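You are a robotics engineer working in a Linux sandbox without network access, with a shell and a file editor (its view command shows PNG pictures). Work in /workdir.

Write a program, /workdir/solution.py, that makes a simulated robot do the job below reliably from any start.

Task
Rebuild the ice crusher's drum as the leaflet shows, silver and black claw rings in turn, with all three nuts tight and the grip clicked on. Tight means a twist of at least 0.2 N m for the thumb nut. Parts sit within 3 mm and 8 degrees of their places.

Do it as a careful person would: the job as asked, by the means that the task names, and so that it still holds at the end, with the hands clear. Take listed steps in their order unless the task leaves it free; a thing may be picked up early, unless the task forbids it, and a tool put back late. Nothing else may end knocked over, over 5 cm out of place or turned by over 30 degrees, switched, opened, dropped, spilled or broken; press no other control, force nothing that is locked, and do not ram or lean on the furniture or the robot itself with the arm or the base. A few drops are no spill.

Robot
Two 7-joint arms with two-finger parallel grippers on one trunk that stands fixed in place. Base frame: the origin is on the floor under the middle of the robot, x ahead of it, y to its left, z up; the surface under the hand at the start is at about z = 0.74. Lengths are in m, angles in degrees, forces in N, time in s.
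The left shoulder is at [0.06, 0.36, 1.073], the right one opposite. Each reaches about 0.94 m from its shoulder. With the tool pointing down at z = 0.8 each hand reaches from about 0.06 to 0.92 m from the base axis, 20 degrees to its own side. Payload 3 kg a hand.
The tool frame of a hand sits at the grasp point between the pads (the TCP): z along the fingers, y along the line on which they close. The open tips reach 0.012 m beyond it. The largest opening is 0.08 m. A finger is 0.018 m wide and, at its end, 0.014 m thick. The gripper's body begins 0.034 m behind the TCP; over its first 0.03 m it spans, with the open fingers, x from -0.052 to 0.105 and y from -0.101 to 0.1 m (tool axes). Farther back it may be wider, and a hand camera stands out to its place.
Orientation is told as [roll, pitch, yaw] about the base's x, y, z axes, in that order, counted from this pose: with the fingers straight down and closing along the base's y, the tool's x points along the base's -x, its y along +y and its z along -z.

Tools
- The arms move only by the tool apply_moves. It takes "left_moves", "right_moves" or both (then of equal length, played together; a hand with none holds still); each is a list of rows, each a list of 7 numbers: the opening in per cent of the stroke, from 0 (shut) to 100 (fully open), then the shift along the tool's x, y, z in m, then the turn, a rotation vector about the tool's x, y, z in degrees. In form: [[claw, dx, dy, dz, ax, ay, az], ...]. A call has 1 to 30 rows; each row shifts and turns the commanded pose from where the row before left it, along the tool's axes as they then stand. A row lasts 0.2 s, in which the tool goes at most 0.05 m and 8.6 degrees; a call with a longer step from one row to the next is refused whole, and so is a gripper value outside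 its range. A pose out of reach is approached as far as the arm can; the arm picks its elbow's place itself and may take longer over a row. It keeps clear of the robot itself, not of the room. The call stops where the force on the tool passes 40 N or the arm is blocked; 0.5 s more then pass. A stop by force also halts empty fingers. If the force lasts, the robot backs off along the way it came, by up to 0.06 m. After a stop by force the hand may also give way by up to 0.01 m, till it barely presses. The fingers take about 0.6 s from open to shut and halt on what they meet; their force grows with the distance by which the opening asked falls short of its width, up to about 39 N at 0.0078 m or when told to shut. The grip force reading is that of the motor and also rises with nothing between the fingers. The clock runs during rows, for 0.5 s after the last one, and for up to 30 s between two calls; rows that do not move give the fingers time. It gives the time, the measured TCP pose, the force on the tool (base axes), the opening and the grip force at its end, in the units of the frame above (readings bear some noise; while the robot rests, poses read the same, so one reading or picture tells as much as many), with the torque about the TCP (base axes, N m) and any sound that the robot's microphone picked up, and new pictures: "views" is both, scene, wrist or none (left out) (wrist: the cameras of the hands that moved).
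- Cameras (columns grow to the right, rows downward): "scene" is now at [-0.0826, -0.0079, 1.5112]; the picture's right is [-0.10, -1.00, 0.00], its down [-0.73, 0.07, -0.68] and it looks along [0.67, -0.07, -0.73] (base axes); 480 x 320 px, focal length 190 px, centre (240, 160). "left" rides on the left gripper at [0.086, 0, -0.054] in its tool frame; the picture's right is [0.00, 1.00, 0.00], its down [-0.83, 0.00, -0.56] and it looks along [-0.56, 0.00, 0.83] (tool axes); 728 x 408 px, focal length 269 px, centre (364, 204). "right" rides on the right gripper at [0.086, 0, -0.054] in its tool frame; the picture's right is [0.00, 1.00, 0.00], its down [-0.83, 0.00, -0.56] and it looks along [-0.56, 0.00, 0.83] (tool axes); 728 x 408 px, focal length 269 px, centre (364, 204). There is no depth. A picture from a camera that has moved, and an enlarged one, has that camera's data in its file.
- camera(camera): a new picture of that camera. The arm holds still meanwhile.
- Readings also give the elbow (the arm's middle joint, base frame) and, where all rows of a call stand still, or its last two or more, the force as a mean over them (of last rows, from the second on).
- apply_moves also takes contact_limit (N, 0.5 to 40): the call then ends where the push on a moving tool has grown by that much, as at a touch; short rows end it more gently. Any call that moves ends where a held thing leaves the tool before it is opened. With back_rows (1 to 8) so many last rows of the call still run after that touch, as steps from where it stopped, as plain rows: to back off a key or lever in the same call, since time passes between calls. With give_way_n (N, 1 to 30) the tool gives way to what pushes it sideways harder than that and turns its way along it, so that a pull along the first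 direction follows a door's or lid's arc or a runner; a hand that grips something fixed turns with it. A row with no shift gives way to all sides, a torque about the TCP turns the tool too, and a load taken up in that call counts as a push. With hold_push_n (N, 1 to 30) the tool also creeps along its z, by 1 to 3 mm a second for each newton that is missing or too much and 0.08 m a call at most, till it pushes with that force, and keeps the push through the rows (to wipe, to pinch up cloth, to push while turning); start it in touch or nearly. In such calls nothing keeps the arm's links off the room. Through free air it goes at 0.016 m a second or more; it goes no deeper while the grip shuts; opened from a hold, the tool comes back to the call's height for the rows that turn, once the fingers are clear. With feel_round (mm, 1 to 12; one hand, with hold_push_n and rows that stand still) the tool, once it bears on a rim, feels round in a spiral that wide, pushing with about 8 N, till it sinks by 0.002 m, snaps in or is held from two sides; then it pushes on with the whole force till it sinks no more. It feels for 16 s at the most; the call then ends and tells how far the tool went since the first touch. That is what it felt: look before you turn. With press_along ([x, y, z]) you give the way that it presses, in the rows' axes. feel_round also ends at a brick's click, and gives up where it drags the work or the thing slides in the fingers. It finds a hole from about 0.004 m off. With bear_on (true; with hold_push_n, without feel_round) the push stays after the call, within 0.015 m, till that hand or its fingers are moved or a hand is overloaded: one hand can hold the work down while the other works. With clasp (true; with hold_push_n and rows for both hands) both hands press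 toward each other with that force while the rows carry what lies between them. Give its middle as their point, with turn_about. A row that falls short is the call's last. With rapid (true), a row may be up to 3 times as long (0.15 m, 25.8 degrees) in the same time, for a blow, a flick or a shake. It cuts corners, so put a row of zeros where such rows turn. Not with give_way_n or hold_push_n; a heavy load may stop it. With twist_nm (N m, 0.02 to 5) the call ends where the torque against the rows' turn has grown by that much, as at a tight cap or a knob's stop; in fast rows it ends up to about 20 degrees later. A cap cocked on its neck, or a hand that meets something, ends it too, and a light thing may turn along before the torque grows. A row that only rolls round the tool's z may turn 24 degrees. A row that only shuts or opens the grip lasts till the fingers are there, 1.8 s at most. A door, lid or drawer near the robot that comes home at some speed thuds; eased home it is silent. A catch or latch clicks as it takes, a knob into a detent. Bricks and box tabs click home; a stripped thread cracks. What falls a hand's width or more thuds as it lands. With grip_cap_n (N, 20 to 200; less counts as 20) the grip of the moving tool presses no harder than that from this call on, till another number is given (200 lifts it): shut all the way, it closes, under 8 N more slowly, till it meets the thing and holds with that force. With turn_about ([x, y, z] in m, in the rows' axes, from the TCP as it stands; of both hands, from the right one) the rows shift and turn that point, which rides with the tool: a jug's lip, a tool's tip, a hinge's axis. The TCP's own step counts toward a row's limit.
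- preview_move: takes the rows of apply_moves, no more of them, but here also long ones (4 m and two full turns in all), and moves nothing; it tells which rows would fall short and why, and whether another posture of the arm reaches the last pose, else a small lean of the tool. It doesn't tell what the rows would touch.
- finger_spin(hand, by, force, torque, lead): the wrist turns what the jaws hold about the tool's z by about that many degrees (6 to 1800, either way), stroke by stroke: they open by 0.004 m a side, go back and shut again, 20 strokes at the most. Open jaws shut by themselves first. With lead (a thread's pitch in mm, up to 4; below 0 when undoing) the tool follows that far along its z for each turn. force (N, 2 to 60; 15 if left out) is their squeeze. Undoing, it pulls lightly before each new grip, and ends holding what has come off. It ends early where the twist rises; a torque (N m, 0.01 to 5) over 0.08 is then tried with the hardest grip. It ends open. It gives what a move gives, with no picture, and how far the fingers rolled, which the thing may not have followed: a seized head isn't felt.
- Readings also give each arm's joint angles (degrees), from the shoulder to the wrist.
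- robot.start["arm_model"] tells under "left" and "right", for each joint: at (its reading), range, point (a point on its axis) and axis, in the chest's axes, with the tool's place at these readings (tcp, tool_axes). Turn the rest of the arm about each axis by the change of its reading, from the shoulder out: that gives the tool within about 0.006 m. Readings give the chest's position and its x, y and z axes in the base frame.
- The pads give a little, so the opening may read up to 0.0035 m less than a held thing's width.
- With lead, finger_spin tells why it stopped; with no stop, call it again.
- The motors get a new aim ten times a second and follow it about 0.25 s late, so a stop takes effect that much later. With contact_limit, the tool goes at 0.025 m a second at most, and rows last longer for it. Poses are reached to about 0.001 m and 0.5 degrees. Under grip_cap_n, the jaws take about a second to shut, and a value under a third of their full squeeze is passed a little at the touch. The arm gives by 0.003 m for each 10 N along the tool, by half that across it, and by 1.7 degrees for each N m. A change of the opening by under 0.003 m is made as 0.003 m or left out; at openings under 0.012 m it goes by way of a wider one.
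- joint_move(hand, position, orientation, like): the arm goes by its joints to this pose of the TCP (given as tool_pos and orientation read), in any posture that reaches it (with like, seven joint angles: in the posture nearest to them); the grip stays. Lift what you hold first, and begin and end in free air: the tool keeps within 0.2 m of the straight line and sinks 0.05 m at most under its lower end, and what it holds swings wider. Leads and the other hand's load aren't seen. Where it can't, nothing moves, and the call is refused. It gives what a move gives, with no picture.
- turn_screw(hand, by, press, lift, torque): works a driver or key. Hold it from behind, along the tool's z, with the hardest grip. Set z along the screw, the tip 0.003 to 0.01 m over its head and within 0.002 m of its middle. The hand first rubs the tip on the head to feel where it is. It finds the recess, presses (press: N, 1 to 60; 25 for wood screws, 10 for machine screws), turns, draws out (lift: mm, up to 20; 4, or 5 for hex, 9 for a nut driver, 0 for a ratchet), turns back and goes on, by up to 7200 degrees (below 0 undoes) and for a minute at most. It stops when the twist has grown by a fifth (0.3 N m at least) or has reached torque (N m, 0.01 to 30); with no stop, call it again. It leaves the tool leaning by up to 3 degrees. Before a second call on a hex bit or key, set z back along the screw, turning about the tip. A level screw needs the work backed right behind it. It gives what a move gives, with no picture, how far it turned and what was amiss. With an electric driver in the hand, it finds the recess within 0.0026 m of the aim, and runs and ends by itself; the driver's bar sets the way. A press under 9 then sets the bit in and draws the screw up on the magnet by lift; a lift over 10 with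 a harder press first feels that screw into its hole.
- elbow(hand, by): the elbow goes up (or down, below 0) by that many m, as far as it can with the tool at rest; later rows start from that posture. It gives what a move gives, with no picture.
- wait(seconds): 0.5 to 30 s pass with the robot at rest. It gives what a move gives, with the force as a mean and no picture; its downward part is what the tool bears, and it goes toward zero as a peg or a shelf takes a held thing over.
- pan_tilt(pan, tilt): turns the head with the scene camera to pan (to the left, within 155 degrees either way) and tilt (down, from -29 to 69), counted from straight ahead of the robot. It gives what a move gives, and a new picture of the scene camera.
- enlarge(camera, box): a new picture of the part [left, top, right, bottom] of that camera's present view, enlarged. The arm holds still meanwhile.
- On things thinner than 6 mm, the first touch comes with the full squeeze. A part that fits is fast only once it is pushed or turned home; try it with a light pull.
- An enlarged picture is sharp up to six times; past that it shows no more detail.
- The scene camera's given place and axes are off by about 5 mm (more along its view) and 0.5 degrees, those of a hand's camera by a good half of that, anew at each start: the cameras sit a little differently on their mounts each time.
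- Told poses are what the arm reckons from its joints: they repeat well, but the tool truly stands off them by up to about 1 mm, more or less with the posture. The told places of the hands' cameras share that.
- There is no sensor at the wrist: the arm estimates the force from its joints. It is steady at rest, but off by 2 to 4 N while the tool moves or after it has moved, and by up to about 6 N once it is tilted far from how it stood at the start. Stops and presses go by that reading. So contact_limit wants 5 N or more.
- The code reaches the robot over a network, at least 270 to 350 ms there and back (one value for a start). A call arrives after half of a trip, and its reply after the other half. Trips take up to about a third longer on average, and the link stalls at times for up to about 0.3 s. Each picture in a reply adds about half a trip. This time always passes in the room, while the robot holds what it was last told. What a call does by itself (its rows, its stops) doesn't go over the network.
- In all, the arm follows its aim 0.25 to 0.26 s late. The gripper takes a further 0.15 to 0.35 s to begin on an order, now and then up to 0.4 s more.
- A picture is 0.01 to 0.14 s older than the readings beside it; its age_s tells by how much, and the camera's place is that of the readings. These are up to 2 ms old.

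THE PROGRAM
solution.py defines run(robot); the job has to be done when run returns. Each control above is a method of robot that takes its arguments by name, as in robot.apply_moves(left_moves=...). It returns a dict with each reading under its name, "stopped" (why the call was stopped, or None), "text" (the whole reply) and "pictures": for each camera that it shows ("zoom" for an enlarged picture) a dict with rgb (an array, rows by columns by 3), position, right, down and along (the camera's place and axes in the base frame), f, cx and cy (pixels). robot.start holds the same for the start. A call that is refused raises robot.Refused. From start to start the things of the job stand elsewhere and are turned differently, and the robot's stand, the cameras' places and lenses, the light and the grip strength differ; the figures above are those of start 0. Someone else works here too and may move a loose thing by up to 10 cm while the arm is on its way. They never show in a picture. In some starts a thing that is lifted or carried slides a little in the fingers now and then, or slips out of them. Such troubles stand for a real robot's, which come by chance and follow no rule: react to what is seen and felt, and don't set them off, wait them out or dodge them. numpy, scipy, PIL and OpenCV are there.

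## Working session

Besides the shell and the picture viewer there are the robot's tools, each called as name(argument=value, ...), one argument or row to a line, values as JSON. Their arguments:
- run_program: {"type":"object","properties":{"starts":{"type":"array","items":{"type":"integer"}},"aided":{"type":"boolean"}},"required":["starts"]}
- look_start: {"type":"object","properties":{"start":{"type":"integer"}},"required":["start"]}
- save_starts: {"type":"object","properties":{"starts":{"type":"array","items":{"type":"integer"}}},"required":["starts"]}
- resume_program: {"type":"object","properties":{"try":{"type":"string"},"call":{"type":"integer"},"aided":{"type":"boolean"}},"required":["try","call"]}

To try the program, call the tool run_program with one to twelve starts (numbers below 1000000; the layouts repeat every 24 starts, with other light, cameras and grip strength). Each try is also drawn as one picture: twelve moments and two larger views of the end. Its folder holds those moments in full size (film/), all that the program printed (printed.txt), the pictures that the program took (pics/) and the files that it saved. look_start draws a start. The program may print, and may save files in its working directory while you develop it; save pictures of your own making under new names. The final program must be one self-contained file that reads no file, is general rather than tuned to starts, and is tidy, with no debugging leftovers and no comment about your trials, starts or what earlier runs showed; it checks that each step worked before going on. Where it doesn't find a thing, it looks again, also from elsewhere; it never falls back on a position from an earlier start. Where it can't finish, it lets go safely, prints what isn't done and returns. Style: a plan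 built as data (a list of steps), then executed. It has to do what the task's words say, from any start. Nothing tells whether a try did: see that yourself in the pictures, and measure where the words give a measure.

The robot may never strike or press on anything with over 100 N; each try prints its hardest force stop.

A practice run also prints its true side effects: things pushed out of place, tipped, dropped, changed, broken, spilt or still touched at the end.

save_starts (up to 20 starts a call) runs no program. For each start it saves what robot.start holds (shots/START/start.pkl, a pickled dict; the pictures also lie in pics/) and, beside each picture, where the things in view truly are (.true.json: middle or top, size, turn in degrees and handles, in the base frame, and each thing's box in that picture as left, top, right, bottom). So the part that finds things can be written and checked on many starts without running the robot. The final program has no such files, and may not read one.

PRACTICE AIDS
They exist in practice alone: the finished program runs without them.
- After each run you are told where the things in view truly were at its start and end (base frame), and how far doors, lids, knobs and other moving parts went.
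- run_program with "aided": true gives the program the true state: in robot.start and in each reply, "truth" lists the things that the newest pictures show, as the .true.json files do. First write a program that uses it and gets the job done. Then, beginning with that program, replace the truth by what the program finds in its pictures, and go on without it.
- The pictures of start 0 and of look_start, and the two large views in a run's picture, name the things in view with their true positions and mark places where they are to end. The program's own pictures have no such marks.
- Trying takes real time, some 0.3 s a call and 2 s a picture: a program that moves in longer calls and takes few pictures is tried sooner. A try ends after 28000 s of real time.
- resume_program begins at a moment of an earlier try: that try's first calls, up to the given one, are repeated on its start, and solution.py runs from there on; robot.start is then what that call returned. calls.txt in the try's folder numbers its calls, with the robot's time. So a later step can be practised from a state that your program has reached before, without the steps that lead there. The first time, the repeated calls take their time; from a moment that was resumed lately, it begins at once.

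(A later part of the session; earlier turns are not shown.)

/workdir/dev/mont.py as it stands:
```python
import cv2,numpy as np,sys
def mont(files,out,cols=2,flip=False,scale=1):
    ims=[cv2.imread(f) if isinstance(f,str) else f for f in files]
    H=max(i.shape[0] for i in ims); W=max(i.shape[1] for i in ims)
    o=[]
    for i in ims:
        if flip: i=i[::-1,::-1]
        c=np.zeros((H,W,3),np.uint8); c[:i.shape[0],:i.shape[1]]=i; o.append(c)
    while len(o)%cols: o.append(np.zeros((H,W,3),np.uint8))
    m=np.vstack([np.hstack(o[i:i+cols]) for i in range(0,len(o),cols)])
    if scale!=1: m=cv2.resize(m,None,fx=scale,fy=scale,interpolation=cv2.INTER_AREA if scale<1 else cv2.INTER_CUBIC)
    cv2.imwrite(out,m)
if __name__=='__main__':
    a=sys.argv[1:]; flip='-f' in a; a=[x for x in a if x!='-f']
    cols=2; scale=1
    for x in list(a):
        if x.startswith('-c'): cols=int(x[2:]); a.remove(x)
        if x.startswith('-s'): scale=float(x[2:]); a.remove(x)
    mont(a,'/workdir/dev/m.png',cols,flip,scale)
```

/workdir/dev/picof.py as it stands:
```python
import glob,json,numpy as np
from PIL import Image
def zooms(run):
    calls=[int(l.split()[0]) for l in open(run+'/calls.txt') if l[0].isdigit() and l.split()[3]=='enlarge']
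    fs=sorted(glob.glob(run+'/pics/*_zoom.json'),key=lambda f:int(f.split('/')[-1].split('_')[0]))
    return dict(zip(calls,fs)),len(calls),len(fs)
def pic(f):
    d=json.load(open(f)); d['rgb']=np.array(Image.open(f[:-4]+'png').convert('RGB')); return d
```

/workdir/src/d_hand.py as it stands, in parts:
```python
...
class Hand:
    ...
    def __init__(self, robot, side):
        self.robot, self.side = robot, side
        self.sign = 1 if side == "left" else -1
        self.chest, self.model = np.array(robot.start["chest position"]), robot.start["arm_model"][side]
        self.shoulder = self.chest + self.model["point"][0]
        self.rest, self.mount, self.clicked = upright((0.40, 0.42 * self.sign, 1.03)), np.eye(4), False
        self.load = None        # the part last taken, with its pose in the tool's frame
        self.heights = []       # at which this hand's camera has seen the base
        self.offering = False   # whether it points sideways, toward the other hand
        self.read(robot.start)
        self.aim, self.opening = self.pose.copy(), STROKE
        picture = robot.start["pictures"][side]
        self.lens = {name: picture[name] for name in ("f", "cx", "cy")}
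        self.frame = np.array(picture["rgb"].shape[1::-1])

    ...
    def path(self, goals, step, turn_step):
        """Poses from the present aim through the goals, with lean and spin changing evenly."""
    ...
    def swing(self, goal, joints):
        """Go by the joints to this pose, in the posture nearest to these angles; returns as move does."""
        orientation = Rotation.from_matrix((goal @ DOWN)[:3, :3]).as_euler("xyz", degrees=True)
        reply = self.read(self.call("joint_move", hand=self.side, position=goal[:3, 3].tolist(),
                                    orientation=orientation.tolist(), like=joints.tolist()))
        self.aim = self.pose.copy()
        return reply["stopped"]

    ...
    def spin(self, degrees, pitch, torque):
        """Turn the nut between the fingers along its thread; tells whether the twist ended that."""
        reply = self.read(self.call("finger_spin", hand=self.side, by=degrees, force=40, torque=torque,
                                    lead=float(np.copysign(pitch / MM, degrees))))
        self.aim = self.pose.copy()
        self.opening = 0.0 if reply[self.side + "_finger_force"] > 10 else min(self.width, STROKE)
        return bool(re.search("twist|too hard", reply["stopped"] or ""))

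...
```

View /tmp/m1.png

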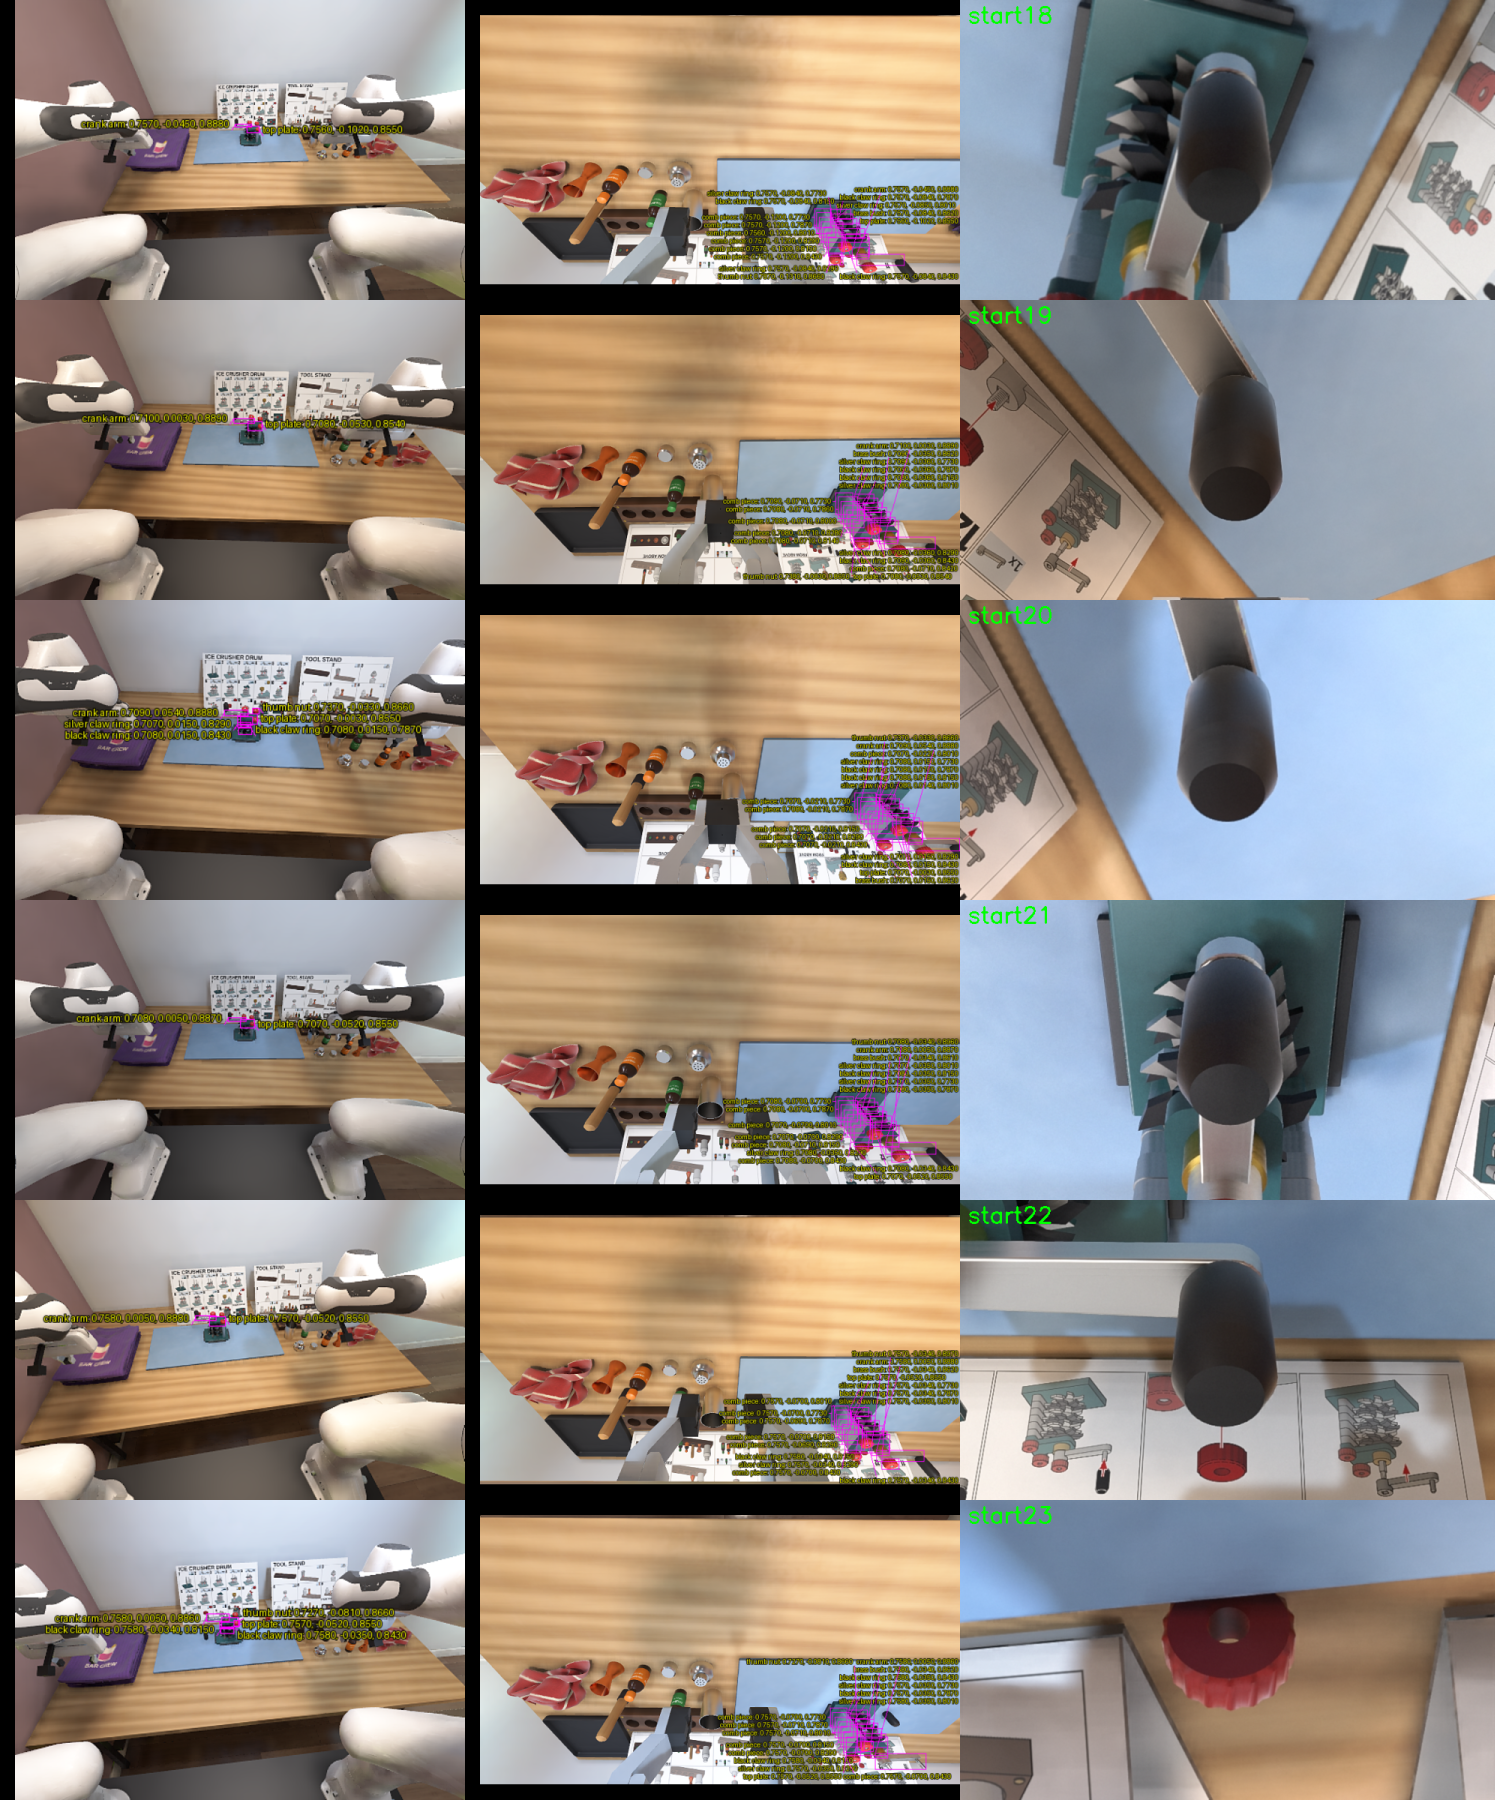

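```bash
cd /workdir && python3 - <<'EOF'
import sys; sys.path.insert(0,'dev')
from picof import *
import cv2
from mont import mont
z,n1,n2=zooms('runs/038_start23'); print(n1,n2)
L=[l.split() for l in open('runs/038_start23/calls.txt') if l[0].isdigit()]
T={int(l[0]):float(l[1]) for l in L}
last=max(int(l[0]) for l in L if l[3]=='finger_spin'); print('last spin',last,T[last])
ks=[k for k in z if k>last]; out=[]
for k in ks:
    d=json.load(open(z[k])); print(k,T[k],np.round(d['position'],3),np.round(d['along'],2))
    im=cv2.imread(z[k][:-4]+'png'); cv2.putText(im,str(k),(5,40),0,1.4,(0,255,0),3); out.append(im)
mont(out[5:],'/tmp/m1.png',5,scale=0.42)
s=''
for l in L:
    if int(l[0])>last+30: s+=l[3][0]
print(s)
EOF
```

```text
170 170
last spin 704 1780.4
706 1782.2 [ 0.674 -0.149  1.012] [ 0.33  0.43 -0.84]
709 1787.0 [ 0.654 -0.109  0.88 ] [-0.24  0.51 -0.83]
715 1798.2 [ 0.801 -0.107  1.004] [-0.28  0.49 -0.83]
716 1799.8 [ 0.8   -0.107  1.004] [-0.28  0.49 -0.83]
721 1808.3 [ 0.789 -0.112  1.017] [-0.19  0.51 -0.84]
725 1815.8 [ 0.76  -0.277  0.845] [ 0.76 -0.03 -0.65]
728 1820.4 [ 0.76  -0.25   0.847] [ 0.75 -0.2  -0.63]
774 1883.5 [ 0.767 -0.3    0.853] [ 0.72  0.13 -0.68]
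778 1889.8 [ 0.76  -0.249  0.847] [ 0.75 -0.21 -0.63]
826 1981.4 [ 0.639 -0.308  1.079] [ 0.33 -0.   -0.94]
828 1984.2 [ 0.639 -0.098  1.079] [ 0.33 -0.   -0.94]
831 1991.6 [0.639 0.101 1.079] [ 0.33 -0.   -0.94]
836 2011.6 [ 0.75  -0.322  0.852] [ 0.77 -0.22 -0.6 ]
877 2096.1 [ 0.64  -0.238  1.079] [ 0.33  0.   -0.95]
879 2098.5 [ 0.639 -0.098  1.079] [ 0.33 -0.   -0.94]
882 2106.0 [0.64  0.1   1.079] [ 0.33  0.   -0.95]
923 2197.4 [ 0.819 -0.248  1.08 ] [-0.24  0.   -0.97]
925 2200.2 [ 0.82  -0.038  1.079] [-0.25 -0.   -0.97]
931 2216.7 [0.82  0.041 1.08 ] [-0.25 -0.   -0.97]
936 2239.2 [ 0.769 -0.202  0.849] [ 0.74 -0.15 -0.65]
976 2294.7 [ 0.772 -0.194  0.849] [ 0.73 -0.22 -0.65]
1022 2364.7 [ 0.754 -0.225  0.843] [ 0.8  -0.14 -0.58]
1067 2454.2 [ 0.64  -0.238  1.08 ] [ 0.33  0.   -0.95]
1069 2456.8 [ 0.64  -0.098  1.079] [ 0.33  0.   -0.95]
1072 2464.2 [0.639 0.1   1.079] [ 0.33  0.01 -0.94]
1076 2478.7 [ 0.764 -0.229  0.849] [ 0.74 -0.17 -0.65]
1121 2547.3 [ 0.756 -0.254  0.847] [ 0.78  0.13 -0.61]
1168 2637.8 [ 0.639 -0.238  1.079] [ 0.33  0.   -0.94]
1170 2640.2 [ 0.638 -0.098  1.079] [ 0.33  0.   -0.94]
1173 2648.3 [0.639 0.101 1.08 ] [ 0.33 -0.   -0.94]
1178 2667.5 [ 0.749 -0.214  0.846] [ 0.77  0.22 -0.6 ]
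1221 2753.4 [ 0.64  -0.238  1.079] [ 0.33  0.   -0.94]
1223 2755.9 [ 0.64  -0.098  1.079] [ 0.33  0.   -0.94]
1226 2763.4 [0.639 0.1   1.079] [ 0.33  0.   -0.95]
1229 2772.2 [ 0.639 -0.097  1.079] [ 0.33 -0.   -0.94]
1232 2780.2 [0.639 0.172 1.079] [ 0.33  0.01 -0.94]
1234 2782.9 [0.64  0.24  1.079] [ 0.33  0.   -0.94]
1278 2875.9 [ 0.82  -0.249  1.079] [-0.25  0.   -0.97]
1280 2878.7 [ 0.82  -0.038  1.08 ] [-0.24  0.   -0.97]
1286 2895.2 [0.82  0.041 1.079] [-0.25  0.   -0.97]
1291 2917.2 [ 0.764 -0.252  0.85 ] [ 0.75 -0.09 -0.66]
1339 2983.8 [ 0.756 -0.249  0.836] [ 0.81 -0.13 -0.57]
aacacaecaecacacacacaacacacacacacacacpaaepaaeaaaaaaaeacaecaecaecaecacacacaaacacacacacacacacaeaeaaeappaeaaaaaaacacacacacacacacaacacacacacacacacaeaeaaeacacacaecaaacacacacaaacacacacaaacacacacaeaeaaaaeeaapaeaaacacacaecacacacacaacacacacacacacacpaaeaaaaaaaacacaecaecacacacacaacacacacacacacacpaaeaaaaaaacaecaecaecaecacacacaacacacacacacacacaeaeaaeapaeaaaaaaaacacacaecacacacacaacacacacacacacacpaaeaaaaaaaacaecaecaecaecacacacaacacacaecacacacacaeaeaaeappaeaaaaaaaacacacacacacacacaacacacaecacacacacaeaeaaeaaeaaeaeacacacacaeaeacacacacaaacacacaecaaaecacacacaeaeaaaaeeaapaeaaaaaaaacaecaecaecaecacacacaacacacacacacacacpaaeaaaaaaaa
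```

View /tmp/m1.png

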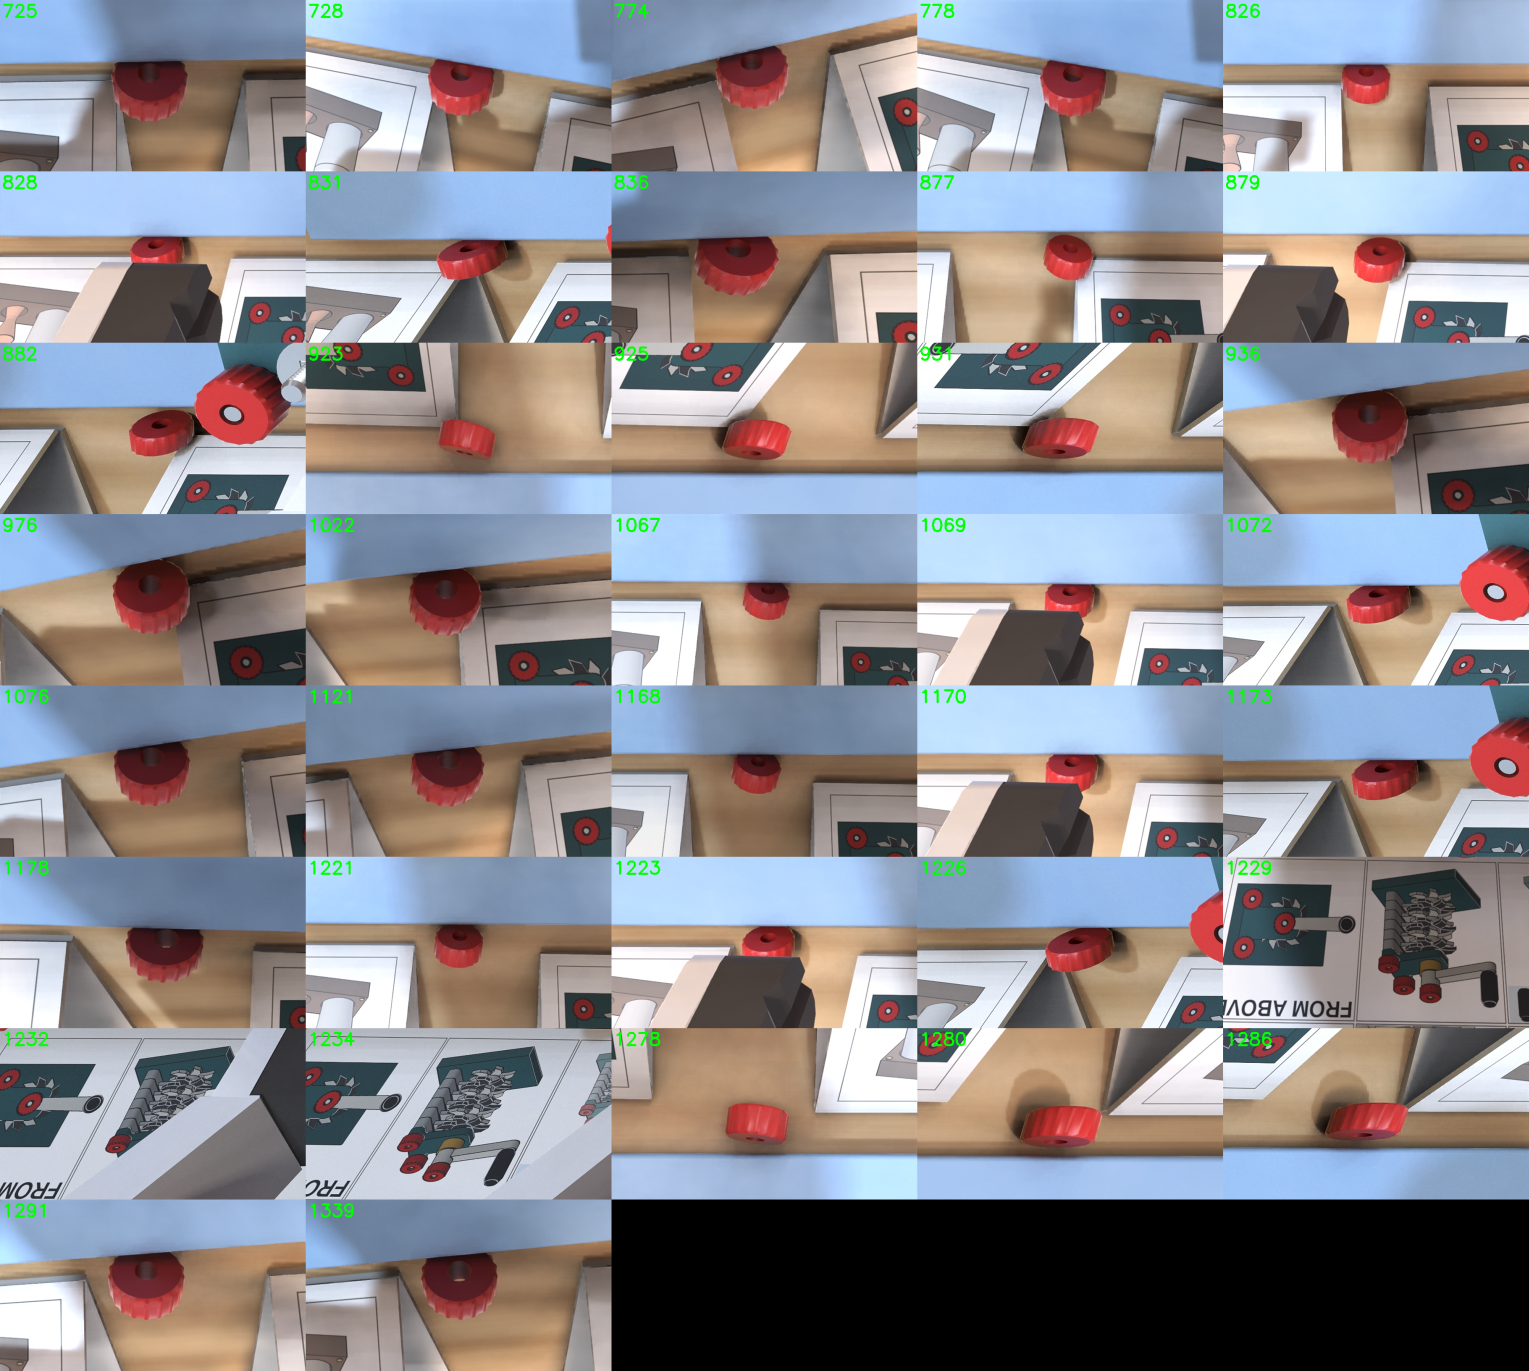

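```bash
cd /workdir && python3 - <<'EOF'
import sys,glob,json,numpy as np,cv2; sys.path.insert(0,'dev')
from mont import mont
fs=sorted(glob.glob('runs/038_start23/pics/*_right.png'),key=lambda f:int(f.split('/')[-1].split('_')[0]))
out=[]
for f in fs:
    d=json.load(open(f[:-3]+'json'))
    if abs(d['position'][0]-0.64)<0.01 and abs(d['position'][1]+0.24)<0.01:
        im=cv2.imread(f)[::-1,::-1].copy(); cv2.putText(im,f.split('/')[-1],(5,30),0,1,(0,255,0),2); out.append(im); print(f)
mont(out[:4],'/tmp/m1.png',2)
EOF
```

```text
runs/038_start23/pics/049_right.png
runs/038_start23/pics/146_right.png
runs/038_start23/pics/499_right.png
runs/038_start23/pics/729_right.png
runs/038_start23/pics/828_right.png
runs/038_start23/pics/883_right.png
runs/038_start23/pics/935_right.png
runs/038_start23/pics/1034_right.png
runs/038_start23/pics/1080_right.png
runs/038_start23/pics/1128_right.png
runs/038_start23/pics/1181_right.png
runs/038_start23/pics/1230_right.png
runs/038_start23/pics/1284_right.png
runs/038_start23/pics/1402_right.png
```

View /tmp/m1.png

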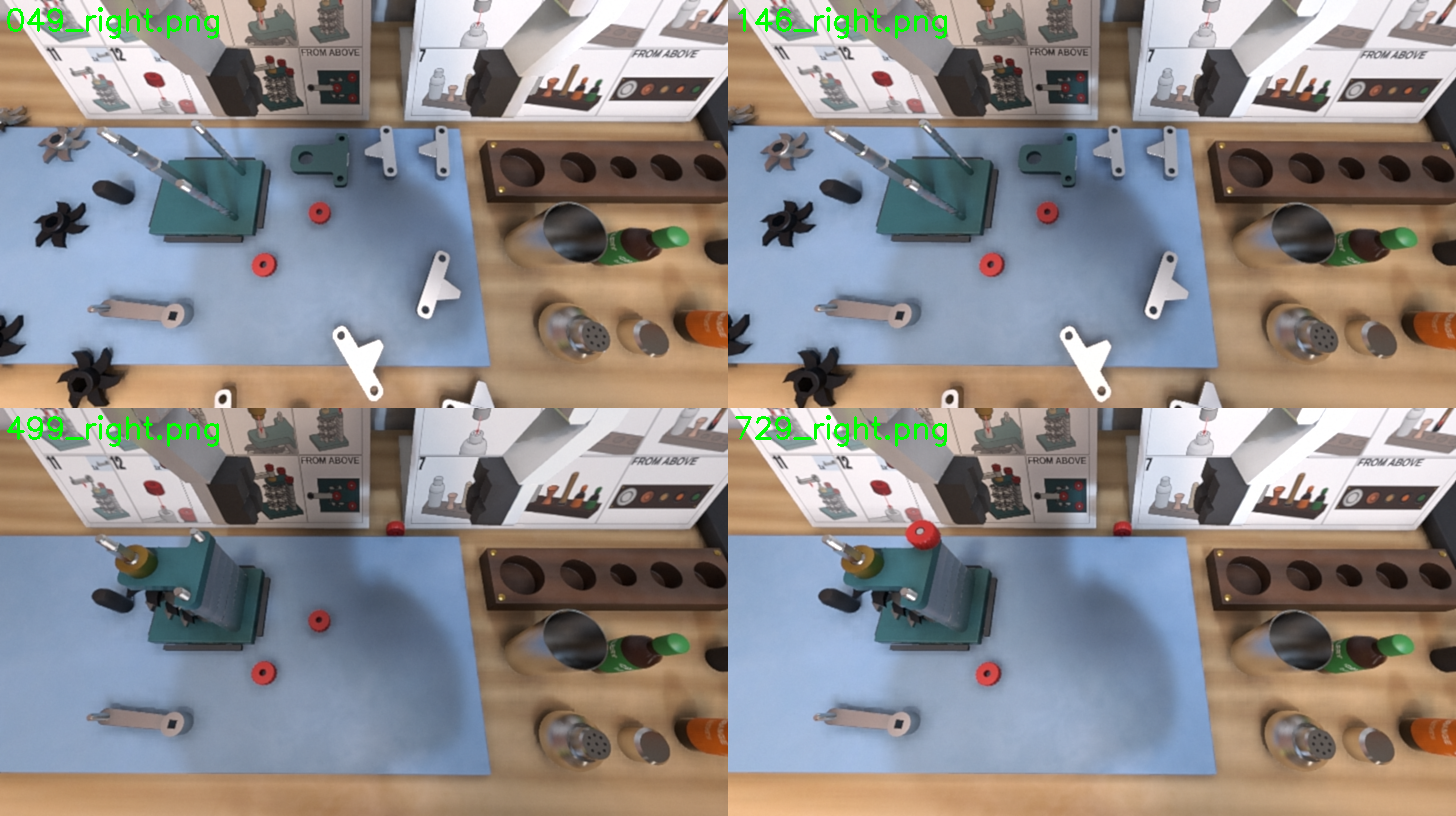

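```bash
cd /workdir && python3 - <<'EOF'
import sys; sys.path.insert(0,'dev')
from picof import *
import cv2
from mont import mont
z,n1,n2=zooms('runs/038_start23')
L=[l.split() for l in open('runs/038_start23/calls.txt') if l[0].isdigit()]
first=min(int(l[0]) for l in L if l[3]=='finger_spin')
out=[]
for l in L:
    k=int(l[0])
    if first-42<=k<first+22:
        s=''
        if k in z:
            d=json.load(open(z[k])); s=(np.round(d['position'],3),np.round(d['along'],2))
            im=cv2.imread(z[k][:-4]+'png'); cv2.putText(im,str(k),(5,40),0,1.4,(0,255,0),3); out.append(im)
        print(*l,s)
mont(out,'/tmp/m1.png',3,scale=0.7)
EOF
```

```text
358 706.9 s apply_moves 
359 709.8 s apply_moves 
360 710.1 s enlarge (array([ 0.637, -0.081,  0.917]), array([ 0.56,  0.01, -0.82]))
361 711.8 s apply_moves 
362 713.5 s apply_moves 
363 713.8 s enlarge (array([ 0.636, -0.08 ,  1.01 ]), array([ 0.56,  0.01, -0.83]))
364 714.6 s preview_move 
365 719.2 s apply_moves 
366 721.5 s apply_moves 
367 721.8 s enlarge (array([ 0.589, -0.21 ,  0.874]), array([-0.49,  0.28, -0.82]))
368 723.8 s apply_moves 
369 727.2 s apply_moves 
370 728.5 s apply_moves 
371 730.1 s apply_moves 
372 733.6 s apply_moves 
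373 734.0 s enlarge (array([ 0.756, -0.118,  1.012]), array([ 0.01,  0.56, -0.83]))
374 734.5 s enlarge (array([ 0.756, -0.118,  1.012]), array([ 0.01,  0.56, -0.83]))
375 737.0 s apply_moves 
376 740.5 s apply_moves 
377 742.0 s apply_moves 
378 743.6 s apply_moves 
379 744.8 s apply_moves 
380 748.4 s apply_moves 
381 750.6 s apply_moves 
382 753.2 s apply_moves 
383 756.0 s apply_moves 
384 757.4 s apply_moves 
385 757.8 s enlarge (array([ 0.758, -0.117,  1.009]), array([ 0.02,  0.56, -0.83]))
386 759.8 s preview_move 
387 763.1 s apply_moves 
388 763.4 s enlarge (array([ 0.447, -0.105,  0.867]), array([ 0.39,  0.4 , -0.83]))
389 765.4 s apply_moves 
390 768.9 s apply_moves 
391 770.7 s apply_moves 
392 773.1 s apply_moves 
393 776.8 s apply_moves 
394 777.1 s enlarge (array([ 0.743, -0.152,  1.005]), array([ 0.28,  0.48, -0.83]))
395 778.3 s enlarge (array([ 0.743, -0.152,  1.005]), array([ 0.28,  0.48, -0.83]))
396 781.7 s apply_moves 
397 783.4 s apply_moves 
398 785.8 s apply_moves 
399 787.3 s apply_moves 
400 808.6 s finger_spin 
401 811.0 s finger_spin 
402 813.3 s finger_spin 
403 815.6 s finger_spin 
404 817.1 s apply_moves 
405 818.5 s apply_moves 
406 823.2 s apply_moves 
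407 827.2 s apply_moves 
408 827.5 s enlarge (array([ 0.701, -0.079,  1.019]), array([ 0.56,  0.  , -0.83]))
409 828.2 s enlarge (array([ 0.701, -0.079,  1.019]), array([ 0.56,  0.  , -0.83]))
410 828.8 s enlarge (array([ 0.701, -0.079,  1.019]), array([ 0.56,  0.  , -0.83]))
411 832.5 s apply_moves 
412 832.9 s enlarge (array([ 0.744, -0.153,  1.019]), array([ 0.29,  0.49, -0.83]))
413 833.5 s enlarge (array([ 0.744, -0.153,  1.019]), array([ 0.29,  0.49, -0.83]))
414 834.0 s enlarge (array([ 0.744, -0.153,  1.019]), array([ 0.29,  0.49, -0.83]))
415 839.4 s apply_moves 
416 839.7 s enlarge (array([ 0.744, -0.004,  1.018]), array([ 0.29, -0.48, -0.83]))
417 840.3 s enlarge (array([ 0.744, -0.004,  1.018]), array([ 0.29, -0.48, -0.83]))
418 840.9 s enlarge (array([ 0.744, -0.004,  1.018]), array([ 0.29, -0.48, -0.83]))
419 845.9 s apply_moves 
420 847.7 s apply_moves 
421 848.1 s camera 
```

View /tmp/m1.png

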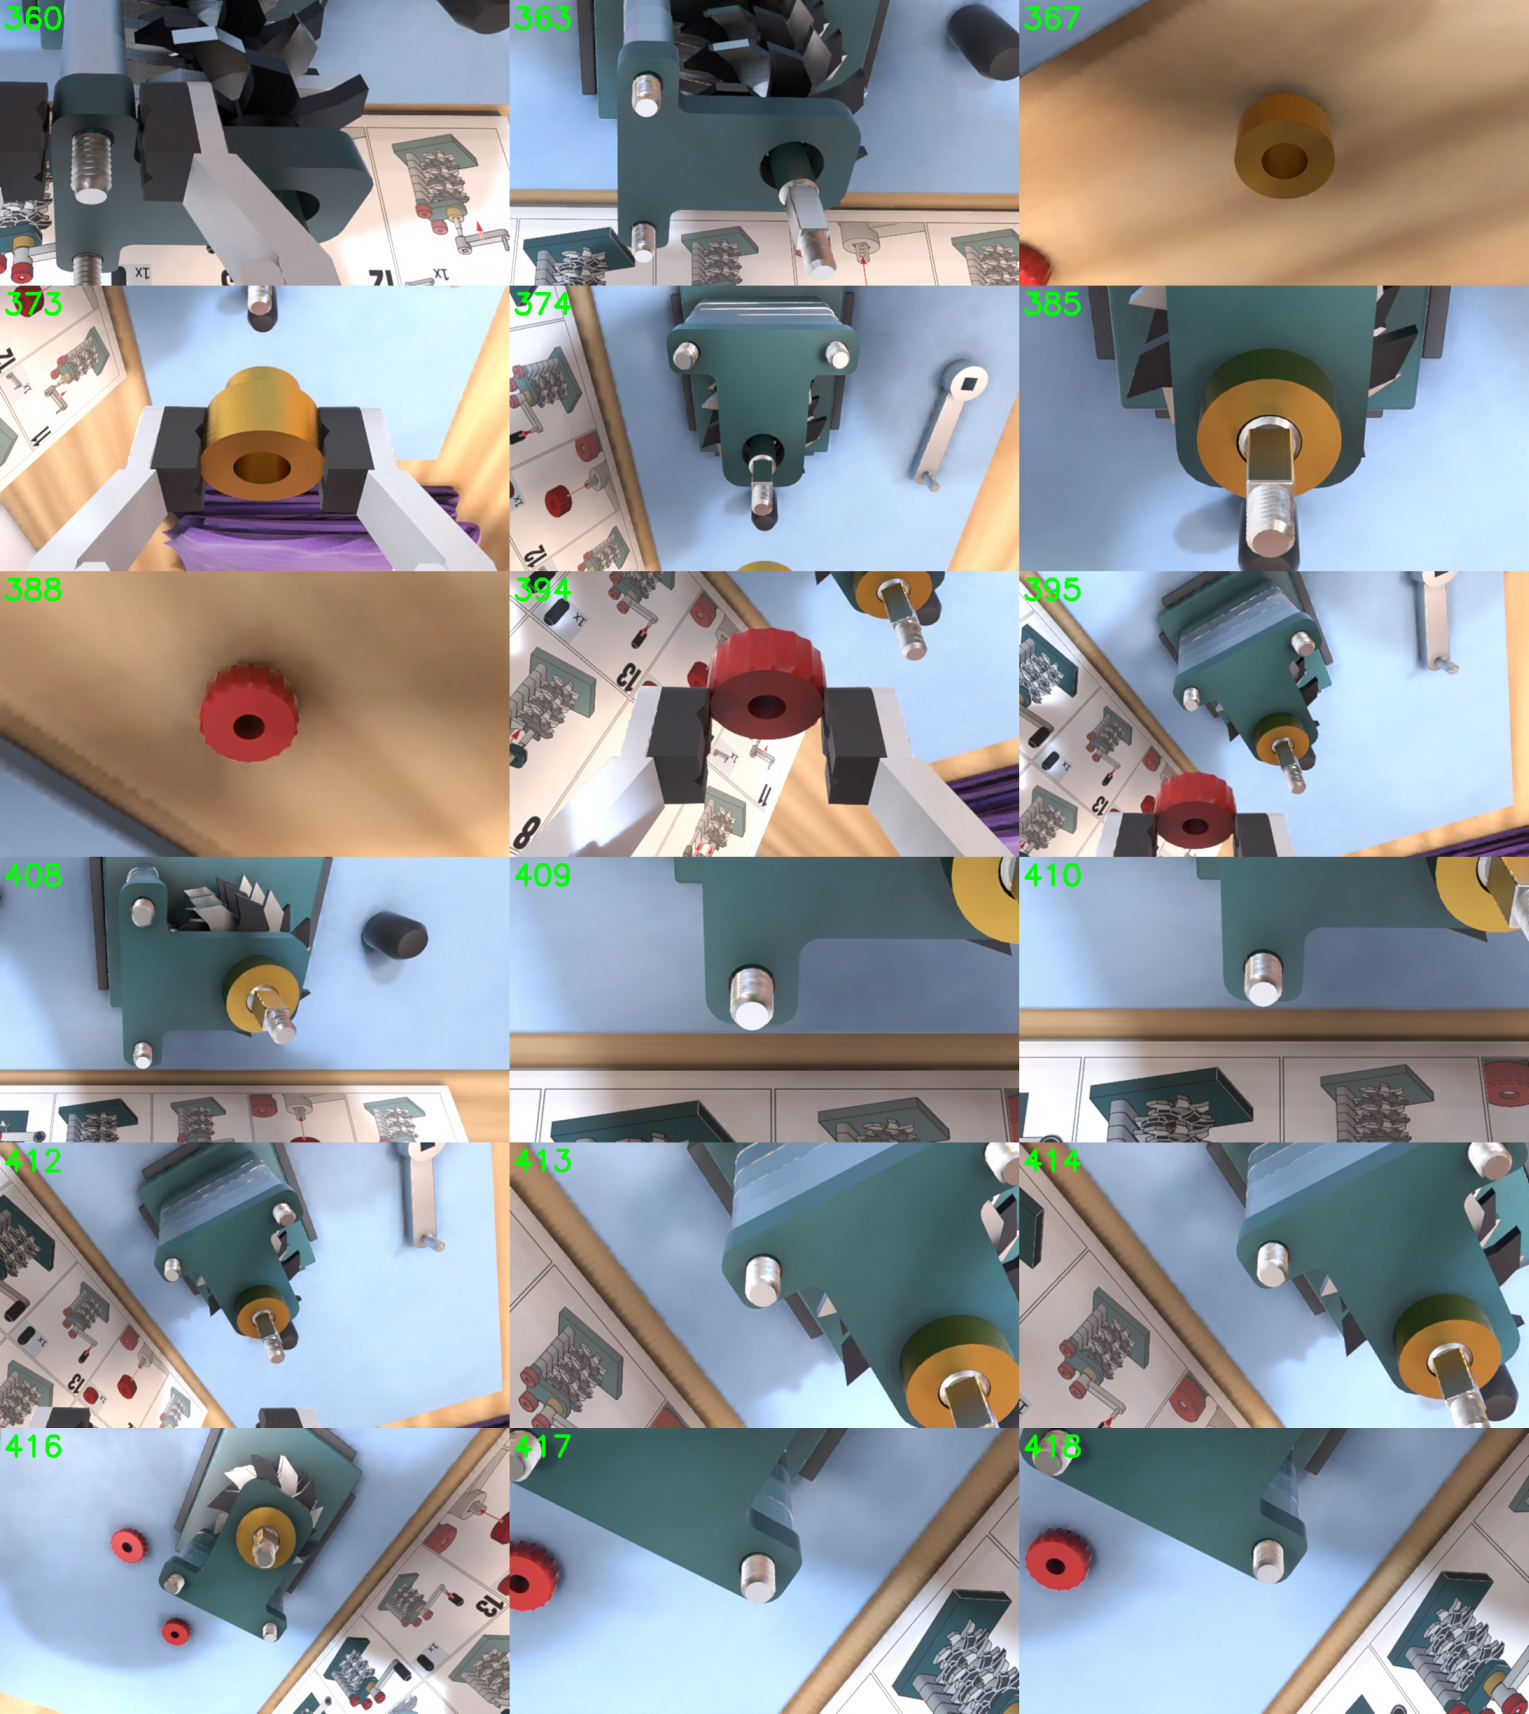

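```bash
cd /workdir && python3 - <<'EOF'
import sys; sys.path.insert(0,'dev')
from picof import *
import cv2
from mont import mont
out=[]
def load(s):
    z,n1,n2=zooms(f'runs/038_start{s}'); L=[l.split() for l in open(f'runs/038_start{s}/calls.txt') if l[0].isdigit()]; return z,L
def add(z,k,s):
    d=json.load(open(z[k])); print(s,k,np.round(d['position'],3),np.round(d['along'],2))
    im=cv2.imread(z[k][:-4]+'png'); cv2.putText(im,f'{s}:{k}',(5,40),0,1.4,(0,255,0),3); out.append(im)
def groups(L):
    g=[]; 
    for l in L:
        if l[3]=='finger_spin':
            if g and int(l[0])-g[-1][-1]<=2: g[-1].append(int(l[0]))
            else: g.append([int(l[0])])
    return g
z,L=load(19); g=groups(L); print(g)
for k in [k for k in z if k>g[2][-1]][:2]: add(z,k,19)
for k in [k for k in z if k>g[-1][-1]][:4]: add(z,k,19)
z,L=load(18); g=groups(L); print(g)
for k in [k for k in z if g[1][-1]<k<g[2][0]][5:]: add(z,k,18)
mont(out,'/tmp/m1.png',4,scale=0.52)
z,L=load(20); print([ (l[0],l[1],*l[3:]) for l in L if l[3]=='joint_move'])
EOF
```

```text
[[584, 585, 587, 589], [606, 607, 608, 609], [646, 647, 648, 650], [665], [668, 670]]
19 654 [0.71  0.128 1.01 ] [-0.01 -0.56 -0.83]
19 655 [0.71  0.128 1.01 ] [-0.01 -0.56 -0.83]
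19 674 [0.71  0.129 1.01 ] [-0.01 -0.56 -0.83]
19 675 [0.71  0.129 1.01 ] [-0.01 -0.56 -0.83]
19 679 [ 0.673 -0.113  1.034] [ 0.22  0.51 -0.83]
19 684 [0.682 0.093 0.868] [-0.68 -0.08 -0.73]
[[395, 396, 398, 399, 400], [415, 416, 418, 419, 420], [543, 544, 545, 546, 547], [574, 575, 576]]
18 441 [ 0.439 -0.099  0.838] [ 0.8   0.09 -0.6 ]
18 482 [ 0.426 -0.101  0.823] [ 0.87  0.09 -0.49]
18 526 [ 0.576 -0.106  0.899] [-0.1   0.13 -0.99]
18 529 [ 0.555 -0.11   0.9  ] [ 0.03  0.15 -0.99]
18 537 [ 0.732 -0.168  1.008] [ 0.15  0.54 -0.83]
18 538 [ 0.732 -0.168  1.008] [ 0.15  0.54 -0.83]
[('588', '1688.0', 'joint_move'), ('595', '1703.3', 'joint_move'), ('598', '1708.9', 'joint_move'), ('653', '1813.2', 'joint_move'), ('655', '1819.3', 'joint_move'), ('667', '1841.7', 'joint_move'), ('670', '1849.5', 'joint_move')]
```

View /tmp/m1.png

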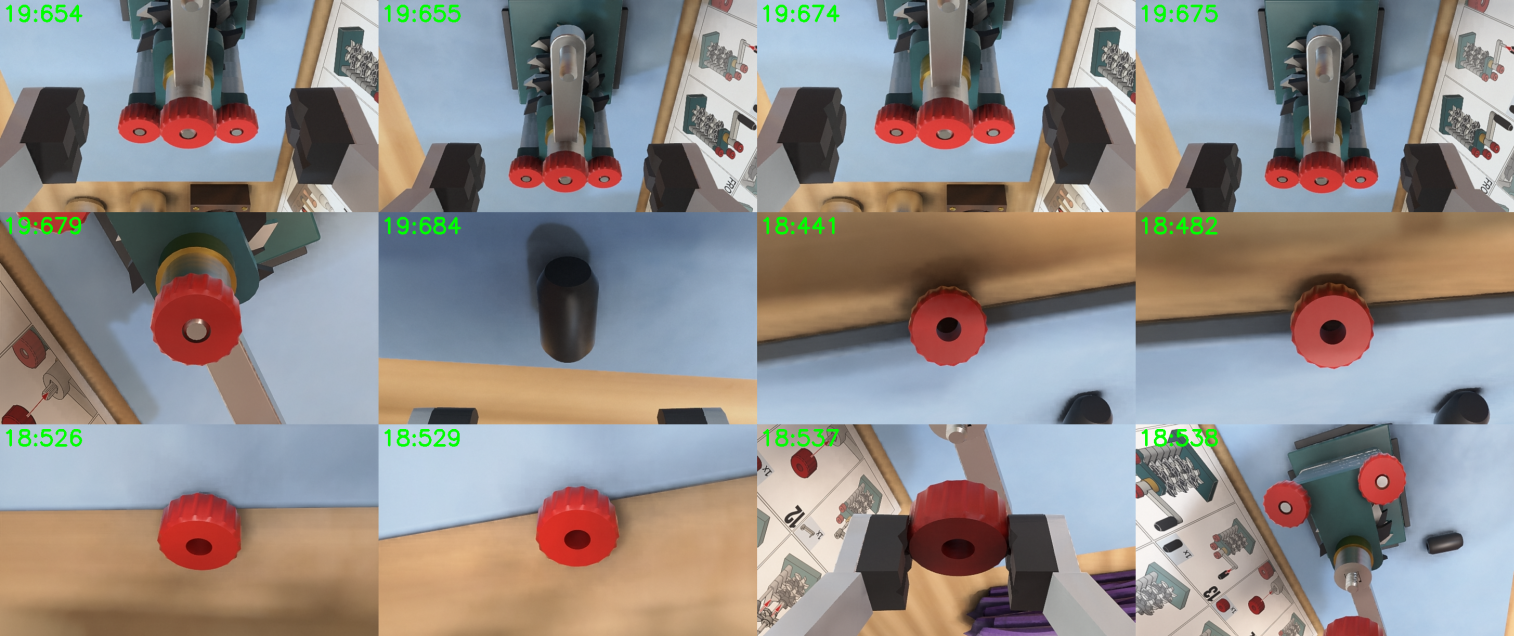

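```bash
cd /workdir && sed -n 1,175p src/b_vision.py | grep -n "class \|def " ; sed -n 215,300p src/e_find.py; cat dev/t53.py | head -40
```

```text
5:def sample(image, pixels):
12:def edge_field(image, blur):
20:class View:
23:    def __init__(self, picture, mount=np.eye(4), blocks=()):
33:    def eye(self):
37:    def colours(self):
45:    def project(self, points):
49:    def within(self, pixels, margin=3):
52:    def covered(self, points, width):
58:    def blocked(self, points, blocks=()):
66:    def smooth(self, blur):
70:    def grain(self, blur):
74:class Edges:
77:    def __init__(self, shape, T, view, reach, blocks=(), most=500):
95:    def _search(self, along, reach):
115:    def misses(self, T):
129:def aligned(shape, T, views, ranges, blocks=(), step=1.0):
145:class Fit:
151:    def __init__(self, shape, start, views, doubt, reaches=(3.0, 1.5, 0.7, 0.4), blocks=(), prior=None, most=500):


def resting(part, others):
    """Whether the part lies on the table, on the mat or on one of the others."""
    height = part.foot[2] - TABLE
    touches = (cKDTree(other.points()).query(part.points())[0].min() < 5 * MM for other in others)
    return height > -6 * MM and (height < MAT + 7 * MM or any(touches))


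def confirmed(kind, T, likeness, views, others):
    """The part that a match stands for, with its pose fitted to the nearest views; None if they don't bear it out."""
    near = three_views(views, put(T, kind.shape.middle))
    if not near:
        return None
    fit = best_lie(kind.shape, [T @ twin for twin in kind.twins], near, (6, 6, 8), (3, 2, 1.2))
    part = Part(kind, fit.pose, merit=fit.score + likeness - 0.5 * (fit.score < 0.45))
    if part.foot[2] > TABLE + MAT + 4 * MM:
        part.merit = min(part.merit, 0.0)
    return part if fit.score > 0.36 and part.merit > -1.1 and resting(part, others) else None


def scrutinised(part, views, others):
    """A doubtful part fitted anew, from many tilts, to enlarged views; None if they don't bear it out."""
    def rating(fit):
        return np.mean([Fit(shape, fit.pose, [view], spread(1, 1.5), (1.2, 0.6), most=200).score for view in views])

    shape = part.shape
    starts = [about(part.middle, tilt) @ part.pose @ twin
              for tilt in [LEVEL_POSE, *tilts((20, 42), range(0, 360, 60))] for twin in part.kind.twins]
    fits = [Fit(shape, aligned(shape, T, views, (6, 6, 8), step=1.2), views, spread(5, 10), (4, 2.5, 1.5), most=150) for T in starts]
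    fit = best_lie(shape, [max(fits, key=rating).pose], views, (1, 1, 1), (2, 1.2))
    part = Part(part.kind, fit.pose, merit=rating(fit) - 0.42)
    return part if part.merit > 0 and resting(part, others) else None


def searches(views, places):
    """Ever wider searches, each as the stages of lies to try, a penalty, and the views with where to look in them."""
    all_over = [(view, (*put(view.camera, (0, 0, 0.28))[:2], TABLE + MAT / 2), (0.23, 0.28)) for view in views[1::2]]
    near_by = [(view, place, [0.07 if place[2] > TABLE + 0.03 else 0.13] * 2) for place in places
               for view in clear_views(views, np.r_[place[:2], TABLE + 0.17])[:6:2]]
    return [([0], 0.0, all_over), ([1], 0.05, all_over), ([2], 0.15, all_over), ([0, 1, 2], 0.1, near_by), ([3], 0.2, near_by)]


def best_of(candidates, wanted, known):
    found = []
    for part in sorted(filter(None, candidates), key=lambda p: -p.merit):
        room = sum(other.kind is part.kind for other in found) < wanted.get(part.kind, 0)
        if room and not any(part.overlaps(other) for other in [*found, *known]):
            found.append(part)
    return found


def find_parts(views, wanted, known, earlier, places, look_closer):
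    """Up to the wanted number of each kind, apart from the known parts.

    It first looks where the parts were earlier. Odd lies, and the heights of the given places, are tried where needed.
    What stays doubtful is put to the test with look_closer(part, views), which takes these views again, enlarged.
    """
    candidates = [confirmed(part.kind, part.pose @ turn("z", 30 * (part.shape is SILVER)), -0.45, views, [*earlier, *known])
                  for part in earlier if wanted.get(part.kind)]
    found = best_of(candidates, wanted, known)
    for stages, penalty, regions in searches(views, places):
        sure = [part for part in found if part.merit > 0]
        lacking = {kind: count - sum(part.kind is kind for part in sure) for kind, count in wanted.items()}
        matches = {kind: [] for kind in wanted if lacking[kind]}
        for region in regions if matches else ():
            sheet = Sheet(*region, [*sure, *known])
            for kind, stage in product(matches, stages):
                matches[kind] += sheet.matches(kind, stage, lacking[kind] + 2 + len(stages))
        for kind in matches:
            tried = []
            for likeness, T in sorted(matches[kind], key=lambda match: -match[0]):
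                match = Part(kind, T)
                if sum(part.kind is kind for part in sure) == wanted[kind] or len(tried) == 3 * lacking[kind] + 8 * (1 + max(stages)):
                    break
                fresh = sum(np.linalg.norm(match.middle - place) < 0.02 for place in tried) < 3
                if fresh and not any(map(match.overlaps, [*sure, *known])):
                    tried.append(match.middle)
                    candidates.append(confirmed(kind, T, likeness - kind.sure - penalty, views, [*found, *earlier, *known]))
                    found = best_of(candidates, wanted, known)
                    sure = [part for part in found if part.merit > 0]
    for _ in range(8):
        part = next((part for part in found if part.merit <= 0), None)
        if part is not None:
            candidates = [other for other in candidates if other and not (other.kind is part.kind and other.overlaps(part))]
            close = look_closer(part, three_views(views, part.middle))
from off import *
from picof import *
z,a,b=zooms('/workdir/runs/031_start14')
base=shift(0.7075,-0.035,0.7652)@turn('z',-90.3)
ims=[]
for c in (394,400,411,419):
    v=View(pic(z[c]))
    b=Fit(BASE,aligned(BASE,base,[v],(6,6,0),step=0.5),[v],spread(2,0.25,0.7,1.0),(1.5,0.7,0.4))
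    fit=max((Fit(CRANK.shape,aligned(CRANK.shape,base@CRANK_SEAT@turn('z',a),[v],(5,5,3)),[v],spread(2,1,3),(2,1,0.5)) for a in range(-14,15,2)),key=lambda f:f.score)
    print(c,'%.2f'%fit.score,show(inv(base)@fit.pose))
    ims.append(cv2.resize(v.rgb[...,::-1],(640,359)))
cv2.imwrite('/tmp/m.png',np.vstack([np.hstack(ims[:2]),np.hstack(ims[2:])]))
```

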